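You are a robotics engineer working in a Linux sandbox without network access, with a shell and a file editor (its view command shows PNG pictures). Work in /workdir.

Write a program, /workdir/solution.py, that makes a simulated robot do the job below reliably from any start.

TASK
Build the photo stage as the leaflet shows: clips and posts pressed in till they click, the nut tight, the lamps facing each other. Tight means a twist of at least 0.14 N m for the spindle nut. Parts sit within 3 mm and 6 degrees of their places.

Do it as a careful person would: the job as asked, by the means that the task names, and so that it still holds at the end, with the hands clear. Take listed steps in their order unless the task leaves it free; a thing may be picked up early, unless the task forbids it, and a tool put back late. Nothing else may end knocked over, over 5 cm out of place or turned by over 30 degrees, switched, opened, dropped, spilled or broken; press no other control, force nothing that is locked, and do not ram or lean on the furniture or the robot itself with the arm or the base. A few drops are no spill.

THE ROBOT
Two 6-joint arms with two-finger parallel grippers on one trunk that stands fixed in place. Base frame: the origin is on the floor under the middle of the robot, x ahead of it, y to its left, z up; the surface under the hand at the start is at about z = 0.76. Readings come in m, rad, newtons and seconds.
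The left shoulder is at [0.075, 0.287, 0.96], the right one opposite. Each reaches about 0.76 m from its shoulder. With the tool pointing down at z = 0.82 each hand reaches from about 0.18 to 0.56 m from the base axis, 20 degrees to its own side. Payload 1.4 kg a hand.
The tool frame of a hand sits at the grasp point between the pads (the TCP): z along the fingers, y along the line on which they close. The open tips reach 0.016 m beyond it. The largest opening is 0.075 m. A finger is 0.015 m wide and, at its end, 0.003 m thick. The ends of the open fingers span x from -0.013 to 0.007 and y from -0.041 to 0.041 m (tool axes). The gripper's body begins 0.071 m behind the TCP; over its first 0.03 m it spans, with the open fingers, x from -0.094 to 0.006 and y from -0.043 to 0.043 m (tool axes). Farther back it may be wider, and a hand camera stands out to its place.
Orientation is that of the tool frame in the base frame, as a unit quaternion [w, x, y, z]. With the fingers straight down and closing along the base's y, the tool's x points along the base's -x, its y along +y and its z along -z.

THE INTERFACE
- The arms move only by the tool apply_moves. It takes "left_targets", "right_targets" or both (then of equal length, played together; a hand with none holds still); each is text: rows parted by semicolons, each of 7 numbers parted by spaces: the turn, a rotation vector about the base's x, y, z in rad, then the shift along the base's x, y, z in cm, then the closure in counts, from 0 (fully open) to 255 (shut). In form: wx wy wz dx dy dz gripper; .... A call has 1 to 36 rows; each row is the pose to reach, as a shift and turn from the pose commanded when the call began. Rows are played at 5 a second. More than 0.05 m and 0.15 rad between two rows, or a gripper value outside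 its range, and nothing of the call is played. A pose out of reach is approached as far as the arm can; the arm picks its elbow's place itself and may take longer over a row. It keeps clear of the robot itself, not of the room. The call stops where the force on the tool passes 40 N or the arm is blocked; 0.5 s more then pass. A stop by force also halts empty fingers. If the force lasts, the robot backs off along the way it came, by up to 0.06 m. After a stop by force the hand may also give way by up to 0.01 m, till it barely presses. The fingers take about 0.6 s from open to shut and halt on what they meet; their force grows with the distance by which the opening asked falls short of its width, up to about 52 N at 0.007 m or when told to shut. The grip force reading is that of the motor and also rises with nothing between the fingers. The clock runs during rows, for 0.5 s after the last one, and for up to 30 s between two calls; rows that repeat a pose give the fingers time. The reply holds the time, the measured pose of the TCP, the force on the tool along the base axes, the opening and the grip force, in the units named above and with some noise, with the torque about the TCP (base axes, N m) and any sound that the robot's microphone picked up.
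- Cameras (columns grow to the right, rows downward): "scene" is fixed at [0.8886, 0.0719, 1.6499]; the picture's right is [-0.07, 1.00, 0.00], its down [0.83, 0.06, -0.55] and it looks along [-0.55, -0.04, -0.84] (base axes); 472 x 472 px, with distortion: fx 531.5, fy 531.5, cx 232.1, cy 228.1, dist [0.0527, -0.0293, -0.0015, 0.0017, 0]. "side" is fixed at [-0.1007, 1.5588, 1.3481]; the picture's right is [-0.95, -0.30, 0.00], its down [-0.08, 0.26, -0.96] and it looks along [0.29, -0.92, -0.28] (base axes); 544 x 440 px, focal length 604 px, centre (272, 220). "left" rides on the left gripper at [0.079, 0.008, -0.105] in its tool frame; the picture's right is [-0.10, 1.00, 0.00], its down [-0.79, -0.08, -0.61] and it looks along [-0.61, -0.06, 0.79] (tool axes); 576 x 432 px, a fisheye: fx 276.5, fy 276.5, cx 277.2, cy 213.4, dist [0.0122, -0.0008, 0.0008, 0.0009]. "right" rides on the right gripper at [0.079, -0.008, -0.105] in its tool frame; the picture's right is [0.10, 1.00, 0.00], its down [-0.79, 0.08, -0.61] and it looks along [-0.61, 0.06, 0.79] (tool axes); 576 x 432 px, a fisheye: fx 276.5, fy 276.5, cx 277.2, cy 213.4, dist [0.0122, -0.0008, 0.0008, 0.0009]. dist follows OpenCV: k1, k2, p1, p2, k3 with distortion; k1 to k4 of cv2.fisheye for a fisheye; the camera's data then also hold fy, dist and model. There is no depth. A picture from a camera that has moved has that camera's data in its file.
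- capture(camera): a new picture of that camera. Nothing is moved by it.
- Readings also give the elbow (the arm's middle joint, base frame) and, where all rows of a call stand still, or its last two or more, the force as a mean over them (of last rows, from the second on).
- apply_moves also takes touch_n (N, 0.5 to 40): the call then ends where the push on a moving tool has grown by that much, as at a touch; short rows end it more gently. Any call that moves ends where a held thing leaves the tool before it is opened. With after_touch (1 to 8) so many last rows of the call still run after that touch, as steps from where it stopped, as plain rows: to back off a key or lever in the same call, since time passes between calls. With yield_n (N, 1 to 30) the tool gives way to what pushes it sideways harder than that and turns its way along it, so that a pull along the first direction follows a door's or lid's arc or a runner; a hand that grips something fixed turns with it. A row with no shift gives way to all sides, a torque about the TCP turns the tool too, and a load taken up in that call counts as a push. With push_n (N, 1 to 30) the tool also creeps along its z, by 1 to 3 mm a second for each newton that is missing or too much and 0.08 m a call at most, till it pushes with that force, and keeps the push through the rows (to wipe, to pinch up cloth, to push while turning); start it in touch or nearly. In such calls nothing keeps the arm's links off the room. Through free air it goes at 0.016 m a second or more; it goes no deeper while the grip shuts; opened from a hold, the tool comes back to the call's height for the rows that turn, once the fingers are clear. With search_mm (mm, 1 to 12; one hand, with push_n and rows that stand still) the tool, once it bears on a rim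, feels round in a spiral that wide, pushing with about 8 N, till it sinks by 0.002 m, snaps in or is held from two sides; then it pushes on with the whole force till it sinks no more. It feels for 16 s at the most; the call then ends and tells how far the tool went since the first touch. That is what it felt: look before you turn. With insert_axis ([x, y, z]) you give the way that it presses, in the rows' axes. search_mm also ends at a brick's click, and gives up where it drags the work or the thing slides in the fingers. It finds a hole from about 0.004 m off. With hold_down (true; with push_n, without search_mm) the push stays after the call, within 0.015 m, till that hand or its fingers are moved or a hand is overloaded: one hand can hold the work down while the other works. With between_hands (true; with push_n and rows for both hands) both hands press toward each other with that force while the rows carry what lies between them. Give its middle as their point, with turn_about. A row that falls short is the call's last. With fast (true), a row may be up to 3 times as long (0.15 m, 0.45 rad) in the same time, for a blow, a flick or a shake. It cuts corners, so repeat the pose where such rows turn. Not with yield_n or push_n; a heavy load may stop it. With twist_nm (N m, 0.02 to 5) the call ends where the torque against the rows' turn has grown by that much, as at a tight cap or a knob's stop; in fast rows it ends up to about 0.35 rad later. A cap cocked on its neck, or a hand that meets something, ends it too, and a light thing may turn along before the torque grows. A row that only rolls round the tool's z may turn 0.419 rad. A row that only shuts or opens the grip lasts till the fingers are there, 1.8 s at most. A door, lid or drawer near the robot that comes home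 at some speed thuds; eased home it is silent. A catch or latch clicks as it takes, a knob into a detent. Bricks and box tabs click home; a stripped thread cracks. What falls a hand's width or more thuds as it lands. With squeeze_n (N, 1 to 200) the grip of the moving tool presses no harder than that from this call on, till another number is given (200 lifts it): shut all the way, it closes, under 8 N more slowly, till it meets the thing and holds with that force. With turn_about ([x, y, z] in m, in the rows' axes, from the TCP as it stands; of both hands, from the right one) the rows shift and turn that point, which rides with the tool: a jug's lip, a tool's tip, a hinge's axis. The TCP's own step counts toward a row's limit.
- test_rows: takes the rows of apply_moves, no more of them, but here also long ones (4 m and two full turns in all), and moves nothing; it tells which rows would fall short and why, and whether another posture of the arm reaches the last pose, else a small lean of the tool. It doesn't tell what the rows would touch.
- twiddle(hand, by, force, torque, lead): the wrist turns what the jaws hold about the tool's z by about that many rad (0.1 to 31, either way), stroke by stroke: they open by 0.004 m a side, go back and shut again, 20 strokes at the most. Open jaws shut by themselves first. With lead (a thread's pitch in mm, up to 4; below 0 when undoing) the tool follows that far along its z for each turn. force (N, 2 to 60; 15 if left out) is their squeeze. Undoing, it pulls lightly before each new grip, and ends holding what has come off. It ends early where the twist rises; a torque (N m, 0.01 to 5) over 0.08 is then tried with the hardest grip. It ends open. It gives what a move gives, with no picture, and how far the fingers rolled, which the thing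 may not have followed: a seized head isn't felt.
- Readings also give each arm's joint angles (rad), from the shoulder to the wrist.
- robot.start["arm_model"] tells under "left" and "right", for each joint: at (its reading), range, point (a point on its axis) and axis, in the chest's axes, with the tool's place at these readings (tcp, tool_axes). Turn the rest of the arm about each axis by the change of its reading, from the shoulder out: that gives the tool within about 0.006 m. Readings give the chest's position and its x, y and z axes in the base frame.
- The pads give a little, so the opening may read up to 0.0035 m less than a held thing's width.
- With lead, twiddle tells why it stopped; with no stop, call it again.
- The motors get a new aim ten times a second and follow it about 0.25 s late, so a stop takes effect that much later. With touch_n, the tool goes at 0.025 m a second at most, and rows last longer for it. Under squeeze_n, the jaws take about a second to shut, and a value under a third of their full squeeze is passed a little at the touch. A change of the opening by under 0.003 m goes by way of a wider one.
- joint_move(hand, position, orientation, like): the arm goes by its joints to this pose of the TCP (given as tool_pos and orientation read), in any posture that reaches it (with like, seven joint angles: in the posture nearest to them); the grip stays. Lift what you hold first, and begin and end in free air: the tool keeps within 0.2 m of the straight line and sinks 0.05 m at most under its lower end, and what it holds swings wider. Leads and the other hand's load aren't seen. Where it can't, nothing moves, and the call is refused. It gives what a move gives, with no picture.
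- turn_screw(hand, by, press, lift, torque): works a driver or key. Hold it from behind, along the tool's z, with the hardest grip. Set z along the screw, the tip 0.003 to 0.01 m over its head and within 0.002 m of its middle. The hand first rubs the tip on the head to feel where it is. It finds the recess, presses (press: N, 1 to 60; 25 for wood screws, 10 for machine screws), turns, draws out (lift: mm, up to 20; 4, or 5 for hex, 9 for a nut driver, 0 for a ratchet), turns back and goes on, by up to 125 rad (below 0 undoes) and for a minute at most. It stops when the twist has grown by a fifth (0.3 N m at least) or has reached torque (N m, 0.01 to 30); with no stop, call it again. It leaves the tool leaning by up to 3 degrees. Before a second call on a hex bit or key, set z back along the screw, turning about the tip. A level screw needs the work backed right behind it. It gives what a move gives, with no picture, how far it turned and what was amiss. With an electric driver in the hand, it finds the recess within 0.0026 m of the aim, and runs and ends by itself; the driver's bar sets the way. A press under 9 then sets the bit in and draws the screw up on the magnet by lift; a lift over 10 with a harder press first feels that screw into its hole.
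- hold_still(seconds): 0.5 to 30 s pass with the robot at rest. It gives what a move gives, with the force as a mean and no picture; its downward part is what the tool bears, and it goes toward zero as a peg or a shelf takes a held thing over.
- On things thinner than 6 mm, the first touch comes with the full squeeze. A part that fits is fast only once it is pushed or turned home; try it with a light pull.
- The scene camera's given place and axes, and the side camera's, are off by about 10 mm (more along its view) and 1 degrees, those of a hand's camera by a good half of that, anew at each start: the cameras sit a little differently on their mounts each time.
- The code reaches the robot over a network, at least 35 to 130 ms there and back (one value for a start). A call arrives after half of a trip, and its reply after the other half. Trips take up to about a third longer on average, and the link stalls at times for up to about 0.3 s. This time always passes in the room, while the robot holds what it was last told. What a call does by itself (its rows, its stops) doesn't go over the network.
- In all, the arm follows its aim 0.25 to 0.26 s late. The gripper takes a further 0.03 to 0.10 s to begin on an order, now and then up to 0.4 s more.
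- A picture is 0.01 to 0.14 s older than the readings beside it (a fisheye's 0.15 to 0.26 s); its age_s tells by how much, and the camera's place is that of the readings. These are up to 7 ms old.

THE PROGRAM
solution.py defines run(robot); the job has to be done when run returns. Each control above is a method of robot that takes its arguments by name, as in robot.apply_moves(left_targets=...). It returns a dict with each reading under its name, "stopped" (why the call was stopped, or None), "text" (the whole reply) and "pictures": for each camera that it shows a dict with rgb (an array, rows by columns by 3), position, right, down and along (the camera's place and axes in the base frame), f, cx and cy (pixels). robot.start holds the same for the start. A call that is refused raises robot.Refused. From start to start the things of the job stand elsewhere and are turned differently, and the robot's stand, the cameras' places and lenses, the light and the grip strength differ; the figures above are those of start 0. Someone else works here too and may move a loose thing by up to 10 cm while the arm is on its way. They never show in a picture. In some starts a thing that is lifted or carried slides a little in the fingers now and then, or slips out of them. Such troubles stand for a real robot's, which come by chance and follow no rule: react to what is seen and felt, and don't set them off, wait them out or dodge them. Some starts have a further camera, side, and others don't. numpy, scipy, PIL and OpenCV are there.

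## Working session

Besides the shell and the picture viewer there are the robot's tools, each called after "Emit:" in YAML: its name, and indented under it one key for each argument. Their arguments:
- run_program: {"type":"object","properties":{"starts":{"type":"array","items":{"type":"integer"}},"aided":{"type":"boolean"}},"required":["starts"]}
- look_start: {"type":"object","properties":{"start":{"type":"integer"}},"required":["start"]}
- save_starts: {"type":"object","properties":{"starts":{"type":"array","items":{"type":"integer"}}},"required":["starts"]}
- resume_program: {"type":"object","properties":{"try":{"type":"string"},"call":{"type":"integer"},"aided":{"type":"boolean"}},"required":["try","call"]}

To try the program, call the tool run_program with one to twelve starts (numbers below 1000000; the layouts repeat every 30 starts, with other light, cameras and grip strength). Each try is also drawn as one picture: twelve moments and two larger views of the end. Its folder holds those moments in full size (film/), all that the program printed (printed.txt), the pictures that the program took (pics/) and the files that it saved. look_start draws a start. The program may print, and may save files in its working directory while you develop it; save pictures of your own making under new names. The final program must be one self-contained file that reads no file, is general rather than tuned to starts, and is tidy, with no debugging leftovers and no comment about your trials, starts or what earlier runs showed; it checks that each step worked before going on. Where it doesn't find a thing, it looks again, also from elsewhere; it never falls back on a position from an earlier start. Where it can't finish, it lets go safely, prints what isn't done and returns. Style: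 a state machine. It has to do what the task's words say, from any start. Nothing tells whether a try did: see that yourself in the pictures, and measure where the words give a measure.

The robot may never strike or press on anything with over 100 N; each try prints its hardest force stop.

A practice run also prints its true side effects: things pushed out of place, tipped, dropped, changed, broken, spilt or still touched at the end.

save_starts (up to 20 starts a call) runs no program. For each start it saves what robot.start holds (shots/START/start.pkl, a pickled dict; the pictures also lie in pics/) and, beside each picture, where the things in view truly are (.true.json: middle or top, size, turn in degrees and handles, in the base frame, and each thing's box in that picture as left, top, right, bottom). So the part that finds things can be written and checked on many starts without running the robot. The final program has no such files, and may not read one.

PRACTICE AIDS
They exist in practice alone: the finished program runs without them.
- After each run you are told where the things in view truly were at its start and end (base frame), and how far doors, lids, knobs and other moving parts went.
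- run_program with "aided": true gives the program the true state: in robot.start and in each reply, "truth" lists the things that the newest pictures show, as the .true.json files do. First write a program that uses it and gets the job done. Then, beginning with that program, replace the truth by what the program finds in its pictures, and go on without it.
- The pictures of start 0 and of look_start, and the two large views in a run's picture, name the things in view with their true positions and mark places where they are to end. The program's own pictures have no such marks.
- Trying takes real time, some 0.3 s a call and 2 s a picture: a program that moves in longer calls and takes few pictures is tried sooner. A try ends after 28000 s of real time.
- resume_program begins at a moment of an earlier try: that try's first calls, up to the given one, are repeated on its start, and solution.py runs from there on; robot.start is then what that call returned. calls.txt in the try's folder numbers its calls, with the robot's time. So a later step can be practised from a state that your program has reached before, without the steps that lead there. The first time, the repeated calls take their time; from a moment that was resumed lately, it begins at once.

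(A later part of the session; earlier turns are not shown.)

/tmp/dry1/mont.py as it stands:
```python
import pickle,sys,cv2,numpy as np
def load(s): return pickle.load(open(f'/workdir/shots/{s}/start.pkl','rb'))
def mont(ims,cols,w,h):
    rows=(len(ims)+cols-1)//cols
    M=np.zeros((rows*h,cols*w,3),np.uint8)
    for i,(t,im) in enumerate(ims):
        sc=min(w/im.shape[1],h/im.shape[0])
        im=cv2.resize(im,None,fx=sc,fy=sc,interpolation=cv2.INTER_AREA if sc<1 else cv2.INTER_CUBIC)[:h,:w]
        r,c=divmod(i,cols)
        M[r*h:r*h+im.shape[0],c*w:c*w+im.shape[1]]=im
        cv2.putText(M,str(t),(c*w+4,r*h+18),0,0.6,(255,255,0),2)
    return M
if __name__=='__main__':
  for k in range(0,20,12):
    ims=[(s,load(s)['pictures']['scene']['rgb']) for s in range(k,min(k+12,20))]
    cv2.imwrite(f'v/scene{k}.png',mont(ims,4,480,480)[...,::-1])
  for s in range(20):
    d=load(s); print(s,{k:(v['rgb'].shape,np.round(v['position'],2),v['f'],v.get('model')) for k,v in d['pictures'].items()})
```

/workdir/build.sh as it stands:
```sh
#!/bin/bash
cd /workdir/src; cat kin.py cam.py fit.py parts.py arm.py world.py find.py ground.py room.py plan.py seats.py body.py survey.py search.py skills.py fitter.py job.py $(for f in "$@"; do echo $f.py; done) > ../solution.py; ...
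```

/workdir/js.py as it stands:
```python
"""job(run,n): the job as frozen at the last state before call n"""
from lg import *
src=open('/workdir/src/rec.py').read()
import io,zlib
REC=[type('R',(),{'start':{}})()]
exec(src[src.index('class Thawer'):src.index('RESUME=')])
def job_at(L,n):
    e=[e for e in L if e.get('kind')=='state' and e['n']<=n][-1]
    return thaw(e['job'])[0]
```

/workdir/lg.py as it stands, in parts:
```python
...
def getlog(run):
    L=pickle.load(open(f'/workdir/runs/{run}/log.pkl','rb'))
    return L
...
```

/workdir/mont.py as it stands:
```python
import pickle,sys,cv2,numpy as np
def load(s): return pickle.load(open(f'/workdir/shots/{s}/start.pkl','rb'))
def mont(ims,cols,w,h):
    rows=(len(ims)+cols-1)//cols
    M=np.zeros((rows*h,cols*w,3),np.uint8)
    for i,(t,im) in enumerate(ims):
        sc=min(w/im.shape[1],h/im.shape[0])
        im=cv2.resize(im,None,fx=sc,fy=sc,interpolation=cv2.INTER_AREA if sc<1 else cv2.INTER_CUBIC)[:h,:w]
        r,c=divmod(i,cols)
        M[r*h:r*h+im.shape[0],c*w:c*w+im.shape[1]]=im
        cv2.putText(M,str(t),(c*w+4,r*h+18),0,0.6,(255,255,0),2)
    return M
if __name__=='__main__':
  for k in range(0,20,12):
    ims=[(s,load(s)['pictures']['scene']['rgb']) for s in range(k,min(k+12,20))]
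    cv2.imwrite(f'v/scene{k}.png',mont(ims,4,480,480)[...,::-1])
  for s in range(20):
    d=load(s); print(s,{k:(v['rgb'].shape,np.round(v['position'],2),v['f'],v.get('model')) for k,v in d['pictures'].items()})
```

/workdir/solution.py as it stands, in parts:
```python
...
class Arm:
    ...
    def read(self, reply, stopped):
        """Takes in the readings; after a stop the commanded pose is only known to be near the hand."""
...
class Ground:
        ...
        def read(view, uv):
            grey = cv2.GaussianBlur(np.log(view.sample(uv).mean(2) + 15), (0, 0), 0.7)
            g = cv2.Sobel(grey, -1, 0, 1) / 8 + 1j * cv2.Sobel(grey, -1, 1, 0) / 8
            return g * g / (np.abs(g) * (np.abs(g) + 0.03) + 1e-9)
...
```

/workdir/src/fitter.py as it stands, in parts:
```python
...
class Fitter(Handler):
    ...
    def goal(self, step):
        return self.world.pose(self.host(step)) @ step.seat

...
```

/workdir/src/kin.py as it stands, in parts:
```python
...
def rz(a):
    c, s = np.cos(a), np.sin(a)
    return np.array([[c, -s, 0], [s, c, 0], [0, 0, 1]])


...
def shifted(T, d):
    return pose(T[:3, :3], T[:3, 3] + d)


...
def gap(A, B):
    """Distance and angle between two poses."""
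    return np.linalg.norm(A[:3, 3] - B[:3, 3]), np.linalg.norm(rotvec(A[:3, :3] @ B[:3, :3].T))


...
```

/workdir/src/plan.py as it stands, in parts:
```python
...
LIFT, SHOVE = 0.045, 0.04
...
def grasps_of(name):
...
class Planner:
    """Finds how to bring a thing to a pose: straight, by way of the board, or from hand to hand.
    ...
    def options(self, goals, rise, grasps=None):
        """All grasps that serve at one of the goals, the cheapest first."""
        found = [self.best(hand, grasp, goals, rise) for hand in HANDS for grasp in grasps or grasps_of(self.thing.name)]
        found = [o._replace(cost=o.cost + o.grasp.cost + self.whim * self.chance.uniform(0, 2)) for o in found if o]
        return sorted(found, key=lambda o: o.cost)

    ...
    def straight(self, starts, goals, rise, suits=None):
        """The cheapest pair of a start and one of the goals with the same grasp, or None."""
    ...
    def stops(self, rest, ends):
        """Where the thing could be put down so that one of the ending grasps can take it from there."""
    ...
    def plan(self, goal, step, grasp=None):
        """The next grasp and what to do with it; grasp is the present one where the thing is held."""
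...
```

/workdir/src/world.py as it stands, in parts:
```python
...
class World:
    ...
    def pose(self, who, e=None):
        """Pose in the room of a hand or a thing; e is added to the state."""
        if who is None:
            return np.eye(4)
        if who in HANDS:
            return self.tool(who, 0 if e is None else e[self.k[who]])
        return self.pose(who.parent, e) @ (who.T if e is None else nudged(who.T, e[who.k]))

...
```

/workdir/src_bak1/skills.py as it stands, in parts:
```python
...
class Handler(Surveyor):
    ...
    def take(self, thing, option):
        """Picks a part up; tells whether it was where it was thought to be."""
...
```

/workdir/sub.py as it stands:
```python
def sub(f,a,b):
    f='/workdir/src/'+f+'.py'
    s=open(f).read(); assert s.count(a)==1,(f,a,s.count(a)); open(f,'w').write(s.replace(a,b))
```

```bash
cd /workdir; cat > ed.py <<'E'
from sub import sub
sub('plan','''    def handy(self, rest):
''','''    def raisings(self, upright, lying, ends):
        """Where the thing could be laid so that it can be stood up from there for one of the ending grasps."""
        grasps = [grasp for grasp in grasps_of(self.thing.name) if (upright @ grasp.T)[2, 2] < -0.5
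                  and any((lying @ turn @ grasp.T)[2, 2] < -0.5 for turn in self.kind.turns)]
        goals = grasps and self.stops(upright, ends)
        return goals and self.stops(lying, self.options(goals, LIFT, grasps), 120)

    def handy(self, rest):
''')
sub('plan',"    def stops(self, rest, ends):","    def stops(self, rest, ends, most=30):")
sub('plan',"for end in ends[:30]:","for end in ends[:most]:")
sub('plan','''        found = self.straight(firm[:12], [goal for rest in self.kind.rests for goal in self.handy(rest)], LIFT)
''','''        if firm and len(rests) > 1 and rests[0][2, 2] > 0.9 > now[2, 2]:
            found = self.straight(firm, self.raisings(*rests, ends), LIFT)
        if not found or gap(found[0].pose, found[1].pose) < (0.01, 0.1):
            found = self.straight(firm[:12], [goal for rest in self.kind.rests for goal in self.handy(rest)], LIFT)
''')
sub('plan',"gap(found[0].pose, found[1].pose) < (0.01, 0.1)","np.dot(gap(found[0].pose, found[1].pose), (1, 0.1)) < 0.02")
E
python ed.py; cat dev.py | head -12; cat /tmp/o8.txt /tmp/o21.txt; ./build.sh rec; cat > y5.py <<'E'
from js import *
import time
np.set_printoptions(precision=3,suppress=True,linewidth=200)
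L=getlog('020_start68')
for n in map(int,sys.argv[1:]):
    job=job_at(L,n); st=job.step; th=st.thing
    for k in range(4):
        t=time.time(); p=Planner(job.world,th,job.board).plan(job.goal(st),st)
        print(n,k,p.way,p.take.hand,'%.2f %.2f'%(p.take.cost,p.then.cost),(p.take.pose@p.take.grasp.T)[:3,2],'->',p.then.pose[:3,3],p.then.pose[:3,2],'%.1f s'%(time.time()-t),flush=True)
        if p.way!='board': break
        th.T=shifted(pose(rz(0.03)@p.then.pose[:3,:3],p.then.pose[:3,3]),np.array([.001,.002,0]))
E
timeout 200 ./py y5.py 486 540; cat /tmp/o8.txt /tmp/o21.txt
```

```text
import pickle,sys,os,json,glob
for f in os.environ.get('PARTS','kin cam fit parts arm world find ground room plan seats body survey search skills fitter job').split():
    exec(open(f'/workdir/src/{f}.py').read())
from scipy.optimize import least_squares
from mont import mont,load
np.set_printoptions(precision=4,suppress=True,linewidth=170)
def draw(view,line,T,sc=3,box=None,gam=0.7,pad=25):
    uv,n=line.at(T); d,s=find_edges(line,T,2)
    if box is None:
        lo=np.maximum(uv.min(0)-pad,0).astype(int); hi=np.minimum(uv.max(0)+pad,[view.w,view.h]).astype(int)
    else: lo=np.array(box[:2]);hi=lo+box[2:]
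    im=(((view.rgb[lo[1]:hi[1],lo[0]:hi[0]]/255.)**gam)*255).astype(np.uint8)
486 0 board left 0.40 0.02 [-0.003 -0.035 -0.999] -> [ 0.308 -0.055  0.776] [0. 1. 0.] 5.6 s
486 1 board left 0.91 0.37 [ 0.023 -0.766 -0.643] -> [ 0.308 -0.038  0.766] [0. 0. 1.] 2.4 s
486 2 seat left 0.06 0.08 [-0.212 -0.268 -0.94 ] -> [0.548 0.157 0.777] [0. 0. 1.] 0.6 s
540 0 board left 0.40 0.00 [ 0.03   0.017 -0.999] -> [0.381 0.017 0.776] [-0.866 -0.5    0.   ] 6.6 s
540 1 board left 0.90 0.37 [ 0.652  0.403 -0.643] -> [ 0.308 -0.038  0.766] [0. 0. 1.] 3.0 s
540 2 seat left 0.06 0.08 [-0.212 -0.268 -0.94 ] -> [0.548 0.157 0.777] [0. 0. 1.] 0.3 s
```

```bash
cd /workdir; cat build.sh; cp solution.py /tmp/dev_sol.py; ./build.sh; grep -n "#\|print(\|open(\|import " solution.py | cut -c1-170; python - <<'E'
import ast,re,collections
s=open('/workdir/solution.py').read(); t=ast.parse(s)
words=collections.Counter(re.findall(r'\w+',s))
for n in ast.walk(t):
    if isinstance(n,(ast.FunctionDef,ast.ClassDef)) and words[n.name]<2: print('unused def',n.name)
    if isinstance(n,ast.Name) and isinstance(n.ctx,ast.Store) and words[n.id]<2: print('unused name',n.id)
    if isinstance(n,ast.Attribute) and isinstance(n.ctx,ast.Store) and words[n.attr]<2: print('unused attr',n.attr)
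print(max(map(len,s.split('\n'))),len(s.split('\n')))
print(re.findall(r'(?i).*(?:truth|trial|debug|earlier run|start \d).*',s))
E
sed -n 70,200p fake.py | tail -30; sleep 45; cat /tmp/o8.txt /tmp/o21.txt
```

```text
#!/bin/bash
cd /workdir/src; cat kin.py cam.py fit.py parts.py arm.py world.py find.py ground.py room.py plan.py seats.py body.py survey.py search.py skills.py fitter.py job.py $(for f in "$@"; do echo $f.py; done) > ../solution.py; cd ..; python -c "import solution"
1:import collections
2:import copy
3:import functools
4:import itertools
6:import numpy as np
7:import cv2
8:from scipy.spatial import ConvexHull
9:from scipy.spatial.distance import cdist
10:from scipy.spatial.transform import Rotation
19:# ---------------------------------------------------------------- geometry
112:# ---------------------------------------------------------------- arm kinematics
113:# Joint angles are kept as turns about the base's own axes, the same for both arms:
114:# shoulder yaw, three pitches, wrist swing, wrist roll.
201:# ---------------------------------------------------------------- pictures
281:# ---------------------------------------------------------------- shapes and their outlines
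283:# name: (usual colour, direction in colour space that tells it from an unknown ground)
293:# name: (lowest hue, highest hue, least saturation)
596:# ---------------------------------------------------------------- the gripper
624:# ---------------------------------------------------------------- the kit
625:# Shapes are in mm. A part's frame lies in the middle of its underside, z up; a lamp shines along its x.
626:# The frames of the base and the board lie in the middle of their tops, x to the back, y to the left.
690:# the lens, the slot on top, and the hole underneath
760:# ---------------------------------------------------------------- driving a soft arm
761:# A joint moves only once its aim leads it by its friction, which grows with its load.
762:# Tables of friction hold the lead (rad) for turning ahead, then for turning back.
931:# ---------------------------------------------------------------- what is known of the arms and the things
932:# One Kalman filter holds each arm's errors and each thing's pose. An arm's errors are: joint offsets,
933:# give under load, play, shift and tilt of its foot, the camera's mount, and a rest that changes as it moves.
1103:# ---------------------------------------------------------------- finding things in pictures
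1162:# ---------------------------------------------------------------- searching the table in many pictures at once
1319:# ---------------------------------------------------------------- keeping clear
1321:# the robot's stand, with the berth that the arms keep round it
1461:# ---------------------------------------------------------------- choosing grasps
1465:# with the elbow's angle under this, the arm can be set less and less finely
1467:# what it costs to put a part down and take it anew; a grasp that costs over 1 is shaky, and may be worth that
1469:# the balls that fill a hand's camera and its bracket
1799:# ---------------------------------------------------------------- the job, as the leaflet shows it
1832:# ---------------------------------------------------------------- moving and looking
2079:# ---------------------------------------------------------------- getting one's bearings
2184:# ---------------------------------------------------------------- finding the kit and its parts
2186:# kind: (paint, height of its patch, radius of the patch's hole, radius of the patch)
2190:# kind: (height of its outline, half its length, half its width)
2192:# where the racks hold things, in the board's frame (mm, degrees)
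2195:# the least score at which a guess is believed, in the order in which the kinds are looked for
2198:# by how much more a guess has to score for the search to end
2200:# the turns that leave a lamp's outer box as it is, no turn first
2203:# places to look at, in the board's frame
2415:# ---------------------------------------------------------------- handling parts
2585:# ---------------------------------------------------------------- fitting parts into their seats
2587:# how far aside (mm) a part is set down at each try, and before which tries it is looked at
2841:# ---------------------------------------------------------------- the nut
2844:# how far (rad) the wrist's roll is held back beyond its friction: 0.001 stands for 0.01 N m
2846:# how far (rad) the nut surely runs free on its thread, and how far it is turned at the most
2964:# ---------------------------------------------------------------- the state machine
2988:        print('not done: ' + ', '.join(undone) if undone else 'the photo stage is built')
2991:        print('%s: %s' % (self.step.title if self.step else 'looking round', trouble))
128 3208
[]
                K=Z.KINDS[th[0]]; G=Z.inv(T)@th[1]; ys=np.linspace(-s.w[h]/2,s.w[h]/2,151); P=np.array([(x,y,z) for x in(-.003,.003) for z in(.004,.009,.014) for y in ys])
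                ins=np.min([so.depth(Z.apply(Z.inv(G),P)) for so in K.solids],0)<0
                if ins.any() and np.ptp(P[ins,1])>w:
                    s.w[h]=np.ptp(P[ins,1])+.0005; G[1,3]-=(P[ins,1].max()+P[ins,1].min())/2; s.held[h]=(th,G); return
        s.w[h]=w
    def apply_moves(s,**k):
        for h in Z.HANDS:
            if h+'_targets' in k:
                rows=np.array([r.split() for r in k[h+'_targets'].split(';')],float); A=Z.forward(h,s.aim[h]); last=A; s.t+=.2*len(rows)+.5; assert len(rows)<=36
                for r in rows:
                    T=Z.nudged(A,r[:6]*[1,1,1,.01,.01,.01]); g=Z.gap(T,last); last=T; assert g[0]<.05 and g[1]<.15
                    s.aim[h]=Z.inverse(h,T); s.move(h); s.grip(h,.075*(1-r[6]/255))
        return s.reply()
    def capture(s,camera):
        p=dict(s.start['pictures'][camera]); v=Z.View(p); s.npic+=1
        cam=s.tool(camera)@Z.MOUNTS[camera] if camera in Z.HANDS else v.T
        if camera not in s.rays: s.rays[camera]=v.bearing(np.stack(np.meshgrid(np.arange(v.w),np.arange(v.h)),-1).reshape(-1,2))
        bodies=[([Z.box('finger',(190,1200),(-900,900),(700,760))],np.eye(4))]+[(Z.KINDS[n].solids,T) for n,T in s.things]+[(Z.finger_solids(round(s.w[h]*1000)),s.tool(h)) for h in Z.HANDS]
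        d,paint,nrm,which=Z.cast(bodies,cam[:3,3],s.rays[camera]@cam[:3,:3].T)
        im=Z.PAINT_RGB[paint]*(0.7+0.3*nrm@Z.unit([.3,.2,1]))[:,None]; im[which==0]=(70,55,45); im[which<0]=170
        p['rgb']=cv2.GaussianBlur(im.reshape(v.h,v.w,3),(0,0),.8).clip(0,255).astype(np.uint8)
        if os.environ.get('PICS'): cv2.imwrite('/workdir/pics/%03d.png'%s.npic,p['rgb'][...,::-1])
        r=dict(pictures={camera:p}); return r
if __name__=='__main__':
    Z.World.check_mount=lambda s,v:True
    os.makedirs('/tmp/f'+sys.argv[1],exist_ok=True); os.chdir('/tmp/f'+sys.argv[1])
    f=Fake(int(sys.argv[1])); t0=time.time()
    Z.run(f); print('robot time',round(f.t),'pictures',f.npic,'cpu',round(time.time()-t0))
    for st in f.steps:
        c=[T for n,T in f.things if n==st.name]; T=min(c,key=lambda T:Z.gap(T,st.P)[0]); print(st.title,round(Z.gap(T,st.P)[0]*1000,1),end='; ')
```

```bash
cd /workdir; for i in $(seq 40); do pgrep -f fake.py >/dev/null || break; sleep 3; done; cat /tmp/o8.txt; echo; cat /tmp/o21.txt; echo; for n in 8 21; do grep "backdrop\|checking\|TROUBLE" /tmp/f$n/trace.txt | grep -v "match" | cut -c1-190 | tail -32; done
```

```text
bearing ring 191; platter 249; spindle nut 613; plinth 661; left clip 811; right clip 916; left post 981; right post 1032; left lamp 1101; right lamp 1172; orange filter 1239; blue filter 1293; backdrop 1386; undone [] calls 796 t 1407 wall 122
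robot time 1407 pictures 104 cpu 122
bearing ring 0.0; platter 0.0; spindle nut 0.0; plinth 0.0; left clip 0.0; right clip 0.0; left post 0.0; right post 0.0; left lamp 0.0; right lamp 0.0; orange filter 0.0; blue filter 0.0; backdrop 0.0; 
bearing ring 196; platter 251; spindle nut 612; plinth 668; left clip 771; right clip 853; left post 911; right post 957; left lamp 1013; right lamp 1066; orange filter 1135; blue filter 1199; backdrop 1253; undone [] calls 728 t 1274 wall 91
robot time 1274 pictures 95 cpu 91
bearing ring 0.0; platter 0.0; spindle nut 0.0; plinth 0.0; left clip 0.0; right clip 0.0; left post 0.0; right post 0.0; left lamp 0.0; right lamp 0.0; orange filter 0.0; blue filter 0.0; backdrop 0.0; 
730 1293   [730] peep_pose (left,backdrop,[0.4726 0.5036 0.9172]) -> [0.4726 0.5036 0.9172] 
738 1305   [736] close_on (backdrop,left,Grasp) -> True width 2.5 of 3.0
738 1305 [730] grip (backdrop,Opt(left 0.21 w3 z[ 0.6143  0.0147 -0.7889] at [0.4749 0.5036 0.7661])) -> True 
739 1307 == planning backdrop wall 112 cpu 104 mem 331
739 1307 [739] plan ([0.5533 0.2134 0.7939],backdrop,Grasp) -> Plan(Opt(left 0.00 w3 z[ 0.6124  0.0149 -0.7904] at [0.475  0.5036 0.8126]), air, Opt(right 1.59 w3 z[ 0.559   0.7297 -0.3937] 
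739 1307 == handing_over backdrop wall 112 cpu 105 mem 331
754 1337   [752] close_on (backdrop,right,Grasp) -> True width 2.3 of 3.0
756 1340 [739] hand_over (backdrop,Opt(right 1.59 w3 z[ 0.559   0.7297 -0.3937] at [ 0.4221 -0.1503  0.9672])) -> None 
756 1340 == planning backdrop wall 114 cpu 107 mem 331
756 1340 [756] plan ([0.5532 0.2134 0.7939],backdrop,Grasp) -> Plan(Opt(right 0.00 w3 z[ 0.5511  0.7321 -0.4003] at [ 0.4222 -0.1478  0.964 ]), seat, Opt(right 1.24 w3 z[-0.0259  0.9973 -0.0
756 1340 == seating backdrop wall 114 cpu 107 mem 331
763 1359   [761] sight (backdrop,(right)) -> None | off deg [ 0.3 -1.1  0.2] mm [-0.4  4.  57.3]
765 1365   [764] watch (left,backdrop,0.015) -> True 
768 1368   [765] aim_at (backdrop,(0,0),0.001) -> 0.0009599 | off deg [ 0.7 -1.   0.1] mm [ 2.5  1.4 32.9]
772 1370   [768] sight (backdrop,(right,left)) -> None | off deg [ 0.9 -0.9 -0.1] mm [ 2.9  1.1 32.3]
773 1370   [772] aim_at (backdrop,(0,0),0.0004) -> 0.0004231 | off deg [ 0.9 -0.9 -0.1] mm [ 2.9  1.1 32.3]
774 1373   [773] land (backdrop,(0,0)) -> None | off deg [ 0.2  0.2 -0.1] mm [-0.3  0.3 15.9]
775 1376   [774] enter (backdrop) -> True | off deg [ 0.2  0.2 -0.1] mm [-0.3  0.3  3. ]
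777 1379   [775] slide_home (backdrop) -> True | off deg [ 0.2  0.2 -0.1] mm [0.3 0.1 0.3]
782 1382     [778] sight (backdrop,(right,left)) -> None | off deg [ 0.3  0.1 -0.1] mm [0.  0.1 0. ]
782 1382   [777] centre (backdrop,(right,left)) -> None 
782 1382 [756] insert (backdrop) -> None | off deg [ 0.3  0.1 -0.1] mm [0.  0.1 0. ]
785 1385 == verifying backdrop wall 118 cpu 111 mem 331
787 1386 [785] examine (backdrop,map) -> True 
787 1386 [787] fault (backdrop) -> None 
787 1386 [787] fault (backdrop) -> None 
787 1386 == finishing backdrop wall 119 cpu 111 mem 331
787 1386 == choosing backdrop wall 119 cpu 111 mem 331
787 1386 == checking None wall 119 cpu 111 mem 331
792 1400 [792] examine (backdrop,(view#792)) -> True 
795 1403 [795] examine (backdrop,(view#795)) -> True 
795 1403 [795] fault (backdrop) -> None 
73 139   found backdrop 1.37 [0.4856 0.4427 0.8258] z [0.0018 0.0005 1.    ] x [ 1.      0.0008 -0.0018]
679 1199 == planning backdrop wall 83 cpu 76 mem 299
679 1199 [679] plan ([0.5573 0.1512 0.794 ],backdrop,None) -> Plan(Opt(left 0.62 w3 z[ 0.8281  0.0004 -0.5606] at [0.4855 0.4427 0.7658]), seat, Opt(left 0.92 w3 z[ 0.0024 -0.829  -0.5592] a
679 1199 == taking backdrop wall 83 cpu 76 mem 299
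679 1199   [679] peep_pose (left,backdrop,[0.5003 0.4427 0.916 ]) -> [0.5003 0.4427 0.916 ] 
688 1213   [686] close_on (backdrop,left,Grasp) -> True width 2.5 of 3.0
688 1213 [679] grip (backdrop,Opt(left 0.62 w3 z[ 0.8281  0.0004 -0.5606] at [0.4855 0.4427 0.7658])) -> True 
689 1215 == planning backdrop wall 84 cpu 76 mem 299
689 1215 [689] plan ([0.5574 0.1511 0.794 ],backdrop,Grasp) -> Plan(Opt(left 0.00 w3 z[ 0.8295  0.0029 -0.5584] at [0.485  0.4433 0.8089]), seat, Opt(left 0.91 w3 z[ 0.0021 -0.8302 -0.5575] 
689 1215 == seating backdrop wall 84 cpu 76 mem 299
693 1223   [691] sight (backdrop,(left)) -> None | off deg [-0.  -1.7  0.3] mm [ 5.3  2.8 59. ]
695 1229   [694] watch (right,backdrop,0.015) -> True 
698 1232   [695] aim_at (backdrop,(0,0),0.001) -> 0.0006752 | off deg [-1.1 -1.4 -0. ] mm [ 3.3 -1.6 30.5]
702 1233   [698] sight (backdrop,(left,right)) -> None | off deg [-0.9 -1.4 -0. ] mm [ 3.1 -1.7 31.1]
705 1237   [702] aim_at (backdrop,(0,0),0.0004) -> 4.232e-05 | off deg [-0.8 -1.6 -0.1] mm [ 3.8 -1.  30.8]
706 1239   [705] land (backdrop,(0,0)) -> None | off deg [-0.6  0.1 -0.1] mm [-0.2  0.2 16. ]
707 1242   [706] enter (backdrop) -> True | off deg [-0.6  0.  -0.1] mm [-0.1  0.2 12. ]
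709 1246   [707] slide_home (backdrop) -> True | off deg [-0.6 -0.1 -0.1] mm [ 0.2 -0.3 -0.4]
714 1248     [710] sight (backdrop,(left,right)) -> None | off deg [-0.6 -0.1 -0. ] mm [-0.  -0.1  0. ]
714 1248   [709] centre (backdrop,(left,right)) -> None 
714 1248 [689] insert (backdrop) -> None | off deg [-0.6 -0.1 -0. ] mm [-0.  -0.1  0. ]
717 1252 == verifying backdrop wall 88 cpu 80 mem 299
719 1253 [717] examine (backdrop,map) -> True 
719 1253 [719] fault (backdrop) -> None 
719 1253 [719] fault (backdrop) -> None 
719 1253 == finishing backdrop wall 88 cpu 81 mem 299
719 1253 == choosing backdrop wall 88 cpu 81 mem 299
719 1253 == checking None wall 88 cpu 81 mem 299
723 1266 [723] examine (backdrop,(view#723)) -> True 
727 1270 [727] examine (backdrop,(view#727)) -> True 
727 1270 [727] fault (backdrop) -> None 
```

```bash
cd /workdir; cp -r src src_bak8; (OMP_NUM_THREADS=1 timeout 170 python fake.py 16 > /tmp/o16.txt 2>&1 &); OMP_NUM_THREADS=1 timeout 170 python fake.py 11 2>&1 | tail; for i in $(seq 20); do pgrep -f fake.py >/dev/null || break; sleep 3; done; echo; cat /tmp/o16.txt; grep -c "pickle" solution.py
```

```text
the photo stage is built
robot time 1383 pictures 105 cpu 94
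bearing ring 0.0; platter 0.0; spindle nut 0.0; plinth 0.0; left clip 0.0; right clip 0.0; left post 0.0; right post 0.0; left lamp 0.0; right lamp 0.0; orange filter 0.0; blue filter 0.0; backdrop 0.0; 
the photo stage is built
robot time 1265 pictures 96 cpu 82
bearing ring 0.0; platter 0.0; spindle nut 0.0; plinth 0.0; left clip 0.0; right clip 0.0; left post 0.0; right post 0.0; left lamp 0.0; right lamp 0.0; orange filter 0.0; blue filter 0.0; backdrop 0.0; 0
```

Emit:
run_program:
  starts: [98,99,100,101,102,103,104,105,106,107]

```text
start 98: the program ran to its end; ended at 1626 s after 839 calls; force stops 0; side effects: none; picture: runs/021_start98/film.png
truly, at the start (base frame, m): stage base middle [0.492, 0.2, 0.795], turned -90.0 degrees; bearing ring middle [0.571, 0.37, 0.771], turned -35.0 degrees; white platter middle [0.309, 0.398, 0.774], turned 153.0 degrees; red plinth middle [0.367, 0.011, 0.782], turned -64.0 degrees; green backdrop middle [0.487, 0.493, 0.826], turned 0.0 degrees; lamp head middle [0.28, 0.045, 0.784], turned -169.0 degrees; orange filter middle [0.467, -0.061, 0.791], turned -90.0 degrees; lamp head middle [0.253, 0.224, 0.781], turned 160.0 degrees; blue filter middle [0.467, 0.003, 0.791], turned -90.0 degrees; spindle nut middle [0.275, -0.025, 0.772], turned -83.0 degrees; yellow card clip middle [0.606, -0.052, 0.771], turned 89.0 degrees; yellow card clip middle [0.638, -0.001, 0.777], turned 26.0 degrees; lamp post middle [0.544, 0.028, 0.811], turned -90.0 degrees; lamp post middle [0.544, -0.008, 0.811], turned -90.0 degrees; grey kit board middle [0.432, 0.2, 0.771], turned -90.0 degrees; right cross screw middle [0.579, -0.388, 0.777], turned -84.0 degrees
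truly, at the end (base frame, m): stage base middle [0.492, 0.2, 0.795], turned -90.0 degrees; bearing ring middle [0.48, 0.201, 0.793], turned -62.0 degrees; white platter middle [0.48, 0.2, 0.806], turned 109.0 degrees; red plinth middle [0.481, 0.2, 0.819], turned -30.0 degrees; green backdrop middle [0.558, 0.201, 0.854], turned -90.0 degrees; lamp head middle [0.447, 0.1, 0.866], turned 90.0 degrees; orange filter middle [0.446, 0.287, 0.877], turned -89.0 degrees; lamp head middle [0.447, 0.3, 0.866], turned -90.0 degrees; blue filter middle [0.446, 0.113, 0.877], turned -90.0 degrees; spindle nut middle [0.48, 0.2, 0.821], turned -7.0 degrees; yellow card clip middle [0.558, 0.256, 0.794], turned 90.0 degrees; yellow card clip middle [0.558, 0.144, 0.794], turned -90.0 degrees; lamp post middle [0.447, 0.3, 0.818], turned -76.0 degrees; lamp post middle [0.447, 0.1, 0.818], turned -106.0 degrees; right cross screw middle [0.579, -0.388, 0.777], turned -84.0 degrees; screw test block middle [0.58, -0.4, 0.77], turned -84.0 degrees
truly, parts that move: calliper slide slides from 0 (shut) to 100 (open) mm: -0 at the start, -0 to -0 on the way, -0 at the end
the photo stage is built

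start 99: the program ran to its end; ended at 1671 s after 875 calls; force stops 0; side effects: none; picture: runs/021_start99/film.png
truly, at the start (base frame, m): stage base middle [0.442, 0.15, 0.795], turned -90.0 degrees; bearing ring middle [0.525, 0.361, 0.771], turned 87.0 degrees; white platter middle [0.242, 0.38, 0.774], turned 12.0 degrees; red plinth middle [0.234, 0.156, 0.782], turned 107.0 degrees; green backdrop middle [0.437, 0.443, 0.826], turned 0.0 degrees; lamp head middle [0.296, -0.005, 0.784], turned 25.0 degrees; orange filter middle [0.417, -0.111, 0.791], turned -90.0 degrees; lamp head middle [0.356, -0.169, 0.784], turned -57.0 degrees; blue filter middle [0.417, -0.047, 0.791], turned -90.0 degrees; spindle nut middle [0.228, 0.055, 0.772], turned -72.0 degrees; yellow card clip middle [0.534, -0.029, 0.783], turned -68.0 degrees; yellow card clip middle [0.603, 0.14, 0.78], turned -171.0 degrees; lamp post middle [0.494, -0.022, 0.811], turned -90.0 degrees; lamp post middle [0.494, -0.058, 0.811], turned -90.0 degrees; grey kit board middle [0.382, 0.15, 0.771], turned -90.0 degrees; screw test block middle [0.53, -0.45, 0.77], turned -84.0 degrees
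truly, at the end (base frame, m): stage base middle [0.442, 0.15, 0.795], turned -90.0 degrees; white platter middle [0.43, 0.15, 0.806], turned 58.0 degrees; red plinth middle [0.429, 0.15, 0.819], turned 17.0 degrees; green backdrop middle [0.508, 0.15, 0.854], turned -90.0 degrees; lamp head middle [0.397, 0.25, 0.866], turned -89.0 degrees; orange filter middle [0.396, 0.237, 0.877], turned -89.0 degrees; lamp head middle [0.397, 0.05, 0.866], turned 90.0 degrees; blue filter middle [0.396, 0.064, 0.877], turned -91.0 degrees; spindle nut middle [0.43, 0.15, 0.821], turned 3.0 degrees; yellow card clip middle [0.508, 0.206, 0.794], turned 90.0 degrees; yellow card clip middle [0.508, 0.094, 0.794], turned -90.0 degrees; lamp post middle [0.397, 0.25, 0.818], turned -29.0 degrees; lamp post middle [0.397, 0.05, 0.818], turned 76.0 degrees; screw test block middle [0.53, -0.45, 0.77], turned -84.0 degrees; vernier calliper middle [0.469, 0.602, 0.763], turned -90.0 degrees; calliper slide middle [0.481, 0.649, 0.764], slid to -0.0 (shut 0.0, open 0.1)
truly, parts that move: calliper slide slides from 0 (shut) to 100 (open) mm: -0 at the start, -0 to -0 on the way, -0 at the end
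the photo stage is built

start 100: the program ran to its end; ended at 1519 s after 803 calls; force stops 0; side effects: none; picture: runs/021_start100/film.png
truly, at the start (base frame, m): stage base middle [0.442, 0.15, 0.795], turned -90.0 degrees; bearing ring middle [0.51, 0.384, 0.771], turned -123.0 degrees; white platter middle [0.347, 0.36, 0.774], turned -173.0 degrees; red plinth middle [0.208, 0.254, 0.78], turned 0.0 degrees; green backdrop middle [0.437, 0.443, 0.826], turned 0.0 degrees; lamp head middle [0.307, 0.074, 0.784], turned -174.0 degrees; orange filter middle [0.417, -0.111, 0.791], turned -90.0 degrees; lamp head middle [0.225, -0.121, 0.784], turned -3.0 degrees; blue filter middle [0.417, -0.047, 0.791], turned -90.0 degrees; spindle nut middle [0.23, 0.074, 0.772], turned -19.0 degrees; yellow card clip middle [0.538, -0.001, 0.783], turned -171.0 degrees; yellow card clip middle [0.579, 0.042, 0.777], turned 161.0 degrees; lamp post middle [0.494, -0.022, 0.811], turned -90.0 degrees; lamp post middle [0.494, -0.058, 0.811], turned -90.0 degrees; grey kit board middle [0.382, 0.15, 0.771], turned -90.0 degrees; screw test block middle [0.53, -0.45, 0.77], turned -84.0 degrees
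truly, at the end (base frame, m): stage base middle [0.442, 0.15, 0.795], turned -90.0 degrees; white platter middle [0.43, 0.15, 0.806], turned 85.0 degrees; red plinth middle [0.43, 0.151, 0.819], turned 93.0 degrees; green backdrop middle [0.508, 0.149, 0.854], turned -90.0 degrees; lamp head middle [0.397, 0.05, 0.866], turned 91.0 degrees; orange filter middle [0.396, 0.237, 0.877], turned -91.0 degrees; lamp head middle [0.397, 0.25, 0.866], turned -92.0 degrees; blue filter middle [0.396, 0.063, 0.877], turned -90.0 degrees; spindle nut middle [0.43, 0.15, 0.821], turned 76.0 degrees; yellow card clip middle [0.508, 0.094, 0.794], turned 90.0 degrees; yellow card clip middle [0.508, 0.206, 0.794], turned 89.0 degrees; lamp post middle [0.397, 0.25, 0.818], turned -76.0 degrees; lamp post middle [0.397, 0.05, 0.818], turned -102.0 degrees; vernier calliper middle [0.469, 0.602, 0.763], turned -90.0 degrees; screw test block middle [0.53, -0.45, 0.77], turned -84.0 degrees; calliper slide middle [0.481, 0.649, 0.764], slid to -0.0 (shut 0.0, open 0.1)
truly, parts that move: calliper slide slides from 0 (shut) to 100 (open) mm: -0 at the start, -0 to -0 on the way, -0 at the end
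the photo stage is built

start 101: the program ran to its end; ended at 1824 s after 942 calls; force stops 0; side effects: none; picture: runs/021_start101/film.png
truly, at the start (base frame, m): stage base middle [0.492, 0.1, 0.795], turned -90.0 degrees; bearing ring middle [0.509, 0.334, 0.771], turned -95.0 degrees; white platter middle [0.401, 0.302, 0.774], turned -177.0 degrees; red plinth middle [0.274, 0.121, 0.782], turned -119.0 degrees; green backdrop middle [0.487, 0.393, 0.826], turned 0.0 degrees; lamp head middle [0.327, -0.08, 0.784], turned -123.0 degrees; orange filter middle [0.467, -0.161, 0.791], turned -90.0 degrees; lamp head middle [0.454, -0.278, 0.778], turned -118.0 degrees; blue filter middle [0.467, -0.097, 0.791], turned -90.0 degrees; spindle nut middle [0.348, 0.054, 0.772], turned -47.0 degrees; yellow card clip middle [0.607, -0.015, 0.777], turned 53.0 degrees; yellow card clip middle [0.609, -0.094, 0.777], turned -3.0 degrees; lamp post middle [0.544, -0.072, 0.811], turned -90.0 degrees; lamp post middle [0.544, -0.108, 0.811], turned -90.0 degrees; grey kit board middle [0.432, 0.1, 0.771], turned -90.0 degrees; magnetic bit handle middle [0.594, -0.385, 0.771], turned 1.0 degrees
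truly, at the end (base frame, m): stage base middle [0.493, 0.1, 0.795], turned -90.0 degrees; white platter middle [0.48, 0.1, 0.806], turned -127.0 degrees; red plinth middle [0.48, 0.101, 0.819], turned -118.0 degrees; green backdrop middle [0.558, 0.098, 0.854], turned -90.0 degrees; lamp head middle [0.448, 0.0, 0.866], turned 90.0 degrees; orange filter middle [0.448, 0.187, 0.877], turned -89.0 degrees; lamp head middle [0.447, 0.2, 0.866], turned -89.0 degrees; blue filter middle [0.448, 0.013, 0.877], turned -90.0 degrees; spindle nut middle [0.481, 0.1, 0.821], turned 167.0 degrees; yellow card clip middle [0.559, 0.156, 0.794], turned 90.0 degrees; yellow card clip middle [0.559, 0.044, 0.794], turned 90.0 degrees; lamp post middle [0.448, 0.2, 0.818], turned -60.0 degrees; lamp post middle [0.448, 0.0, 0.818], turned -125.0 degrees; vernier calliper middle [0.519, 0.552, 0.763], turned -90.0 degrees; calliper slide middle [0.531, 0.599, 0.764], slid to -0.0 (shut 0.0, open 0.1); screw test block middle [0.58, -0.5, 0.77], turned -84.0 degrees
truly, parts that move: calliper slide slides from 0 (shut) to 100 (open) mm: -0 at the start, -0 to -0 on the way, -0 at the end
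the photo stage is built

start 102: the program ran to its end; ended at 1645 s after 855 calls; force stops 0; side effects: none; picture: runs/021_start102/film.png
truly, at the start (base frame, m): stage base middle [0.492, 0.05, 0.795], turned -90.0 degrees; bearing ring middle [0.578, 0.282, 0.771], turned 45.0 degrees; white platter middle [0.328, 0.26, 0.774], turned -98.0 degrees; red plinth middle [0.276, -0.229, 0.782], turned -126.0 degrees; green backdrop middle [0.487, 0.343, 0.826], turned 0.0 degrees; lamp head middle [0.299, 0.112, 0.784], turned -105.0 degrees; orange filter middle [0.467, -0.209, 0.791], turned -90.0 degrees; lamp head middle [0.437, -0.264, 0.784], turned -131.0 degrees; blue filter middle [0.467, -0.145, 0.791], turned -90.0 degrees; spindle nut middle [0.346, -0.062, 0.772], turned -151.0 degrees; yellow card clip middle [0.587, -0.199, 0.783], turned -55.0 degrees; yellow card clip middle [0.59, -0.13, 0.783], turned 45.0 degrees; lamp post middle [0.544, -0.122, 0.811], turned -90.0 degrees; lamp post middle [0.544, -0.158, 0.811], turned -90.0 degrees; grey kit board middle [0.432, 0.05, 0.771], turned -90.0 degrees; cross screwdriver middle [0.604, -0.335, 0.771], turned 3.0 degrees
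truly, at the end (base frame, m): stage base middle [0.492, 0.05, 0.795], turned -90.0 degrees; bearing ring middle [0.48, 0.05, 0.793], turned -129.0 degrees; white platter middle [0.48, 0.05, 0.806], turned 66.0 degrees; red plinth middle [0.48, 0.049, 0.819], turned 143.0 degrees; green backdrop middle [0.558, 0.051, 0.854], turned -90.0 degrees; lamp head middle [0.447, 0.15, 0.866], turned -91.0 degrees; orange filter middle [0.447, 0.137, 0.877], turned -91.0 degrees; lamp head middle [0.447, -0.05, 0.866], turned 91.0 degrees; blue filter middle [0.446, -0.037, 0.877], turned -90.0 degrees; spindle nut middle [0.48, 0.05, 0.821], turned -42.0 degrees; yellow card clip middle [0.558, -0.006, 0.794], turned -90.0 degrees; yellow card clip middle [0.558, 0.106, 0.794], turned -90.0 degrees; lamp post middle [0.447, 0.15, 0.818], turned 14.0 degrees; lamp post middle [0.447, -0.05, 0.818], turned -151.0 degrees; vernier calliper middle [0.519, 0.502, 0.763], turned -90.0 degrees; calliper slide middle [0.531, 0.549, 0.764], slid to -0.0 (shut 0.0, open 0.1)
truly, parts that move: calliper slide slides from 0 (shut) to 100 (open) mm: -0 at the start, -0 to -0 on the way, -0 at the end
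the photo stage is built

start 103: the program ran to its end; ended at 1555 s after 803 calls; force stops 0; side effects: none; picture: runs/021_start103/film.png
truly, at the start (base frame, m): stage base middle [0.392, 0.05, 0.795], turned -90.0 degrees; bearing ring middle [0.412, 0.225, 0.771], turned -50.0 degrees; white platter middle [0.204, 0.285, 0.774], turned 174.0 degrees; red plinth middle [0.253, -0.069, 0.782], turned 141.0 degrees; green backdrop middle [0.387, 0.343, 0.826], turned 0.0 degrees; lamp head middle [0.238, -0.288, 0.781], turned -178.0 degrees; orange filter middle [0.367, -0.211, 0.791], turned -90.0 degrees; lamp head middle [0.217, -0.161, 0.784], turned -66.0 degrees; blue filter middle [0.367, -0.147, 0.791], turned -90.0 degrees; spindle nut middle [0.226, 0.023, 0.772], turned -25.0 degrees; yellow card clip middle [0.528, -0.215, 0.77], turned -63.0 degrees; yellow card clip middle [0.512, -0.177, 0.777], turned 94.0 degrees; lamp post middle [0.444, -0.122, 0.811], turned -90.0 degrees; lamp post middle [0.444, -0.158, 0.811], turned -90.0 degrees; grey kit board middle [0.332, 0.05, 0.771], turned -90.0 degrees; pry bar cover plate middle [0.541, 0.062, 0.768], turned -92.0 degrees
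truly, at the end (base frame, m): stage base middle [0.392, 0.05, 0.795], turned -90.0 degrees; bearing ring middle [0.38, 0.05, 0.793], turned -66.0 degrees; white platter middle [0.379, 0.05, 0.806], turned -93.0 degrees; red plinth middle [0.379, 0.049, 0.819], turned 1.0 degrees; green backdrop middle [0.458, 0.049, 0.854], turned -90.0 degrees; lamp head middle [0.347, -0.05, 0.866], turned 90.0 degrees; orange filter middle [0.346, 0.136, 0.877], turned -90.0 degrees; lamp head middle [0.347, 0.15, 0.866], turned -91.0 degrees; blue filter middle [0.346, -0.037, 0.877], turned -90.0 degrees; spindle nut middle [0.38, 0.05, 0.822], turned 87.0 degrees; yellow card clip middle [0.458, 0.106, 0.794], turned 90.0 degrees; yellow card clip middle [0.458, -0.006, 0.794], turned 90.0 degrees; lamp post middle [0.347, -0.05, 0.818], turned -119.0 degrees; lamp post middle [0.347, 0.15, 0.818], turned -136.0 degrees; vernier calliper middle [0.419, 0.502, 0.763], turned -90.0 degrees; calliper slide middle [0.431, 0.549, 0.764], slid to -0.0 (shut 0.0, open 0.1)
truly, parts that move: calliper slide slides from 0 (shut) to 100 (open) mm: -0 at the start, -0 to -0 on the way, -0 at the end
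platter: the platter has swung round in the fingers
the photo stage is built

start 104: the program ran to its end; ended at 1484 s after 787 calls; force stops 0; side effects: none; picture: runs/021_start104/film.png
truly, at the start (base frame, m): stage base middle [0.442, 0.05, 0.795], turned -90.0 degrees; bearing ring middle [0.513, 0.271, 0.771], turned 126.0 degrees; white platter middle [0.252, 0.297, 0.774], turned 144.0 degrees; red plinth middle [0.206, 0.025, 0.78], turned 101.0 degrees; green backdrop middle [0.437, 0.343, 0.826], turned 0.0 degrees; lamp head middle [0.26, -0.074, 0.784], turned 2.0 degrees; orange filter middle [0.417, -0.211, 0.791], turned -90.0 degrees; lamp head middle [0.246, -0.226, 0.784], turned -13.0 degrees; blue filter middle [0.417, -0.147, 0.791], turned -90.0 degrees; spindle nut middle [0.289, 0.065, 0.772], turned 91.0 degrees; yellow card clip middle [0.563, -0.109, 0.777], turned -86.0 degrees; yellow card clip middle [0.586, -0.201, 0.777], turned -176.0 degrees; lamp post middle [0.494, -0.122, 0.811], turned -90.0 degrees; lamp post middle [0.494, -0.158, 0.811], turned -90.0 degrees; grey kit board middle [0.382, 0.05, 0.771], turned -90.0 degrees; magnetic bit handle middle [0.544, -0.435, 0.771], turned 1.0 degrees
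truly, at the end (base frame, m): stage base middle [0.442, 0.05, 0.795], turned -90.0 degrees; white platter middle [0.43, 0.05, 0.806], turned -80.0 degrees; red plinth middle [0.43, 0.051, 0.819], turned -177.0 degrees; green backdrop middle [0.508, 0.049, 0.854], turned -90.0 degrees; lamp head middle [0.397, 0.15, 0.866], turned -90.0 degrees; orange filter middle [0.397, 0.136, 0.877], turned -90.0 degrees; lamp head middle [0.397, -0.05, 0.866], turned 92.0 degrees; blue filter middle [0.396, -0.037, 0.877], turned -89.0 degrees; spindle nut middle [0.43, 0.05, 0.821], turned 150.0 degrees; yellow card clip middle [0.508, 0.106, 0.794], turned -89.0 degrees; yellow card clip middle [0.508, -0.006, 0.794], turned -90.0 degrees; lamp post middle [0.397, -0.05, 0.818], turned -76.0 degrees; lamp post middle [0.397, 0.15, 0.818], turned -108.0 degrees; vernier calliper middle [0.469, 0.502, 0.763], turned -90.0 degrees; calliper slide middle [0.481, 0.549, 0.764], slid to -0.0 (shut 0.0, open 0.1); magnetic bit handle middle [0.544, -0.435, 0.771], turned 1.0 degrees
truly, parts that move: calliper slide slides from 0 (shut) to 100 (open) mm: -0 at the start, -0 to -0 on the way, -0 at the end
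bearing ring: the ring is not where it was
the photo stage is built

start 105: the program ran to its end; ended at 1756 s after 874 calls; force stops 0; side effects: none; picture: runs/021_start105/film.png
truly, at the start (base frame, m): stage base middle [0.442, 0.1, 0.795], turned -90.0 degrees; bearing ring middle [0.567, 0.291, 0.768], turned -10.0 degrees; white platter middle [0.257, 0.256, 0.774], turned -25.0 degrees; red plinth middle [0.292, -0.022, 0.782], turned -76.0 degrees; green backdrop middle [0.437, 0.393, 0.826], turned 0.0 degrees; lamp head middle [0.202, 0.118, 0.778], turned 1.0 degrees; orange filter middle [0.417, -0.161, 0.791], turned -90.0 degrees; lamp head middle [0.236, -0.189, 0.784], turned 96.0 degrees; blue filter middle [0.417, -0.097, 0.791], turned -90.0 degrees; spindle nut middle [0.257, -0.139, 0.772], turned -113.0 degrees; yellow card clip middle [0.56, -0.104, 0.772], turned 31.0 degrees; yellow card clip middle [0.58, -0.158, 0.777], turned -110.0 degrees; lamp post middle [0.494, -0.072, 0.811], turned -90.0 degrees; lamp post middle [0.494, -0.108, 0.811], turned -90.0 degrees; grey kit board middle [0.382, 0.1, 0.771], turned -90.0 degrees; cross screwdriver middle [0.554, -0.285, 0.771], turned 3.0 degrees
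truly, at the end (base frame, m): stage base middle [0.442, 0.1, 0.795], turned -90.0 degrees; bearing ring middle [0.43, 0.1, 0.793], turned -15.0 degrees; white platter middle [0.43, 0.1, 0.806], turned 67.0 degrees; red plinth middle [0.43, 0.1, 0.819], turned 13.0 degrees; green backdrop middle [0.508, 0.099, 0.854], turned -90.0 degrees; lamp head middle [0.397, 0.2, 0.866], turned -90.0 degrees; orange filter middle [0.397, 0.187, 0.877], turned -90.0 degrees; lamp head middle [0.397, 0.0, 0.866], turned 91.0 degrees; blue filter middle [0.396, 0.013, 0.877], turned -91.0 degrees; spindle nut middle [0.43, 0.1, 0.821], turned -14.0 degrees; yellow card clip middle [0.508, 0.156, 0.794], turned -90.0 degrees; yellow card clip middle [0.508, 0.044, 0.794], turned -91.0 degrees; lamp post middle [0.397, 0.2, 0.818], turned 0.0 degrees; lamp post middle [0.397, 0.0, 0.818], turned 90.0 degrees; vernier calliper middle [0.469, 0.552, 0.763], turned -90.0 degrees; screw test block middle [0.53, -0.5, 0.77], turned -84.0 degrees
truly, parts that move: calliper slide slides from 0 (shut) to 100 (open) mm: -0 at the start, -0 to -0 on the way, -0 at the end
left lamp: the lamp is not where it was
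left lamp: the lamp is not where it was
the photo stage is built

start 106: the program ran to its end; ended at 1639 s after 857 calls; force stops 0; side effects: none; picture: runs/021_start106/film.png
truly, at the start (base frame, m): stage base middle [0.492, 0.2, 0.795], turned -90.0 degrees; bearing ring middle [0.59, 0.415, 0.771], turned 123.0 degrees; white platter middle [0.311, 0.421, 0.774], turned -162.0 degrees; red plinth middle [0.31, 0.176, 0.782], turned -157.0 degrees; green backdrop middle [0.487, 0.493, 0.826], turned 0.0 degrees; lamp head middle [0.257, 0.274, 0.782], turned -139.0 degrees; orange filter middle [0.467, -0.061, 0.791], turned -90.0 degrees; lamp head middle [0.278, 0.013, 0.784], turned 157.0 degrees; blue filter middle [0.467, 0.003, 0.791], turned -90.0 degrees; spindle nut middle [0.373, 0.077, 0.772], turned -103.0 degrees; yellow card clip middle [0.611, 0.168, 0.777], turned 99.0 degrees; yellow card clip middle [0.638, -0.084, 0.777], turned -113.0 degrees; lamp post middle [0.544, 0.028, 0.811], turned -90.0 degrees; lamp post middle [0.544, -0.008, 0.811], turned -90.0 degrees; grey kit board middle [0.432, 0.2, 0.771], turned -90.0 degrees; cross screwdriver middle [0.604, -0.185, 0.771], turned 3.0 degrees
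truly, at the end (base frame, m): stage base middle [0.492, 0.2, 0.795], turned -90.0 degrees; bearing ring middle [0.48, 0.2, 0.793], turned -43.0 degrees; white platter middle [0.48, 0.2, 0.806], turned 130.0 degrees; red plinth middle [0.48, 0.2, 0.819], turned -158.0 degrees; green backdrop middle [0.558, 0.199, 0.854], turned -90.0 degrees; lamp head middle [0.447, 0.3, 0.866], turned -89.0 degrees; orange filter middle [0.448, 0.287, 0.877], turned -89.0 degrees; lamp head middle [0.447, 0.1, 0.866], turned 90.0 degrees; blue filter middle [0.446, 0.113, 0.877], turned -90.0 degrees; spindle nut middle [0.48, 0.2, 0.821], turned 67.0 degrees; yellow card clip middle [0.558, 0.256, 0.794], turned 90.0 degrees; yellow card clip middle [0.558, 0.144, 0.794], turned -90.0 degrees; lamp post middle [0.447, 0.3, 0.818], turned 0.0 degrees; lamp post middle [0.447, 0.1, 0.818], turned -62.0 degrees; left slotted screw middle [0.581, -0.412, 0.777], turned -84.0 degrees; right cross screw middle [0.579, -0.388, 0.777], turned -84.0 degrees
truly, parts that move: calliper slide slides from 0 (shut) to 100 (open) mm: -0 at the start, -0 to -0 on the way, -0 at the end
platter: the platter is not where it was
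the photo stage is built

start 107: the program ran to its end; ended at 1727 s after 882 calls; force stops 0; side effects: none; picture: runs/021_start107/film.png
truly, at the start (base frame, m): stage base middle [0.492, 0.1, 0.795], turned -90.0 degrees; bearing ring middle [0.619, 0.269, 0.765], turned 4.0 degrees; white platter middle [0.387, 0.305, 0.774], turned -90.0 degrees; red plinth middle [0.406, -0.219, 0.782], turned 130.0 degrees; green backdrop middle [0.487, 0.393, 0.826], turned 0.0 degrees; lamp head middle [0.348, 0.203, 0.784], turned -19.0 degrees; orange filter middle [0.467, -0.16, 0.791], turned -90.0 degrees; lamp head middle [0.274, 0.075, 0.784], turned -163.0 degrees; blue filter middle [0.467, -0.096, 0.791], turned -90.0 degrees; spindle nut middle [0.301, -0.133, 0.772], turned -89.0 degrees; yellow card clip middle [0.625, -0.07, 0.777], turned -163.0 degrees; yellow card clip middle [0.506, -0.173, 0.784], turned -180.0 degrees; lamp post middle [0.544, -0.072, 0.811], turned -90.0 degrees; lamp post middle [0.544, -0.108, 0.811], turned -90.0 degrees; grey kit board middle [0.432, 0.1, 0.771], turned -90.0 degrees; cross screwdriver middle [0.604, -0.285, 0.771], turned 3.0 degrees
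truly, at the end (base frame, m): stage base middle [0.492, 0.1, 0.795], turned -90.0 degrees; bearing ring middle [0.48, 0.1, 0.793], turned -88.0 degrees; white platter middle [0.48, 0.1, 0.806], turned 154.0 degrees; red plinth middle [0.479, 0.1, 0.819], turned 172.0 degrees; green backdrop middle [0.558, 0.099, 0.854], turned -90.0 degrees; lamp head middle [0.447, 0.0, 0.866], turned 91.0 degrees; orange filter middle [0.447, 0.187, 0.877], turned -89.0 degrees; lamp head middle [0.447, 0.2, 0.866], turned -89.0 degrees; blue filter middle [0.446, 0.013, 0.877], turned -90.0 degrees; spindle nut middle [0.48, 0.1, 0.822], turned -81.0 degrees; yellow card clip middle [0.558, 0.044, 0.794], turned 91.0 degrees; yellow card clip middle [0.558, 0.156, 0.794], turned -90.0 degrees; lamp post middle [0.447, 0.2, 0.818], turned -120.0 degrees; lamp post middle [0.447, 0.0, 0.818], turned -120.0 degrees; vernier calliper middle [0.519, 0.552, 0.763], turned -90.0 degrees; calliper slide middle [0.531, 0.599, 0.764], slid to -0.0 (shut 0.0, open 0.1)
truly, parts that move: calliper slide slides from 0 (shut) to 100 (open) mm: -0 at the start, -0 to -0 on the way, -0 at the end
the photo stage is built
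```

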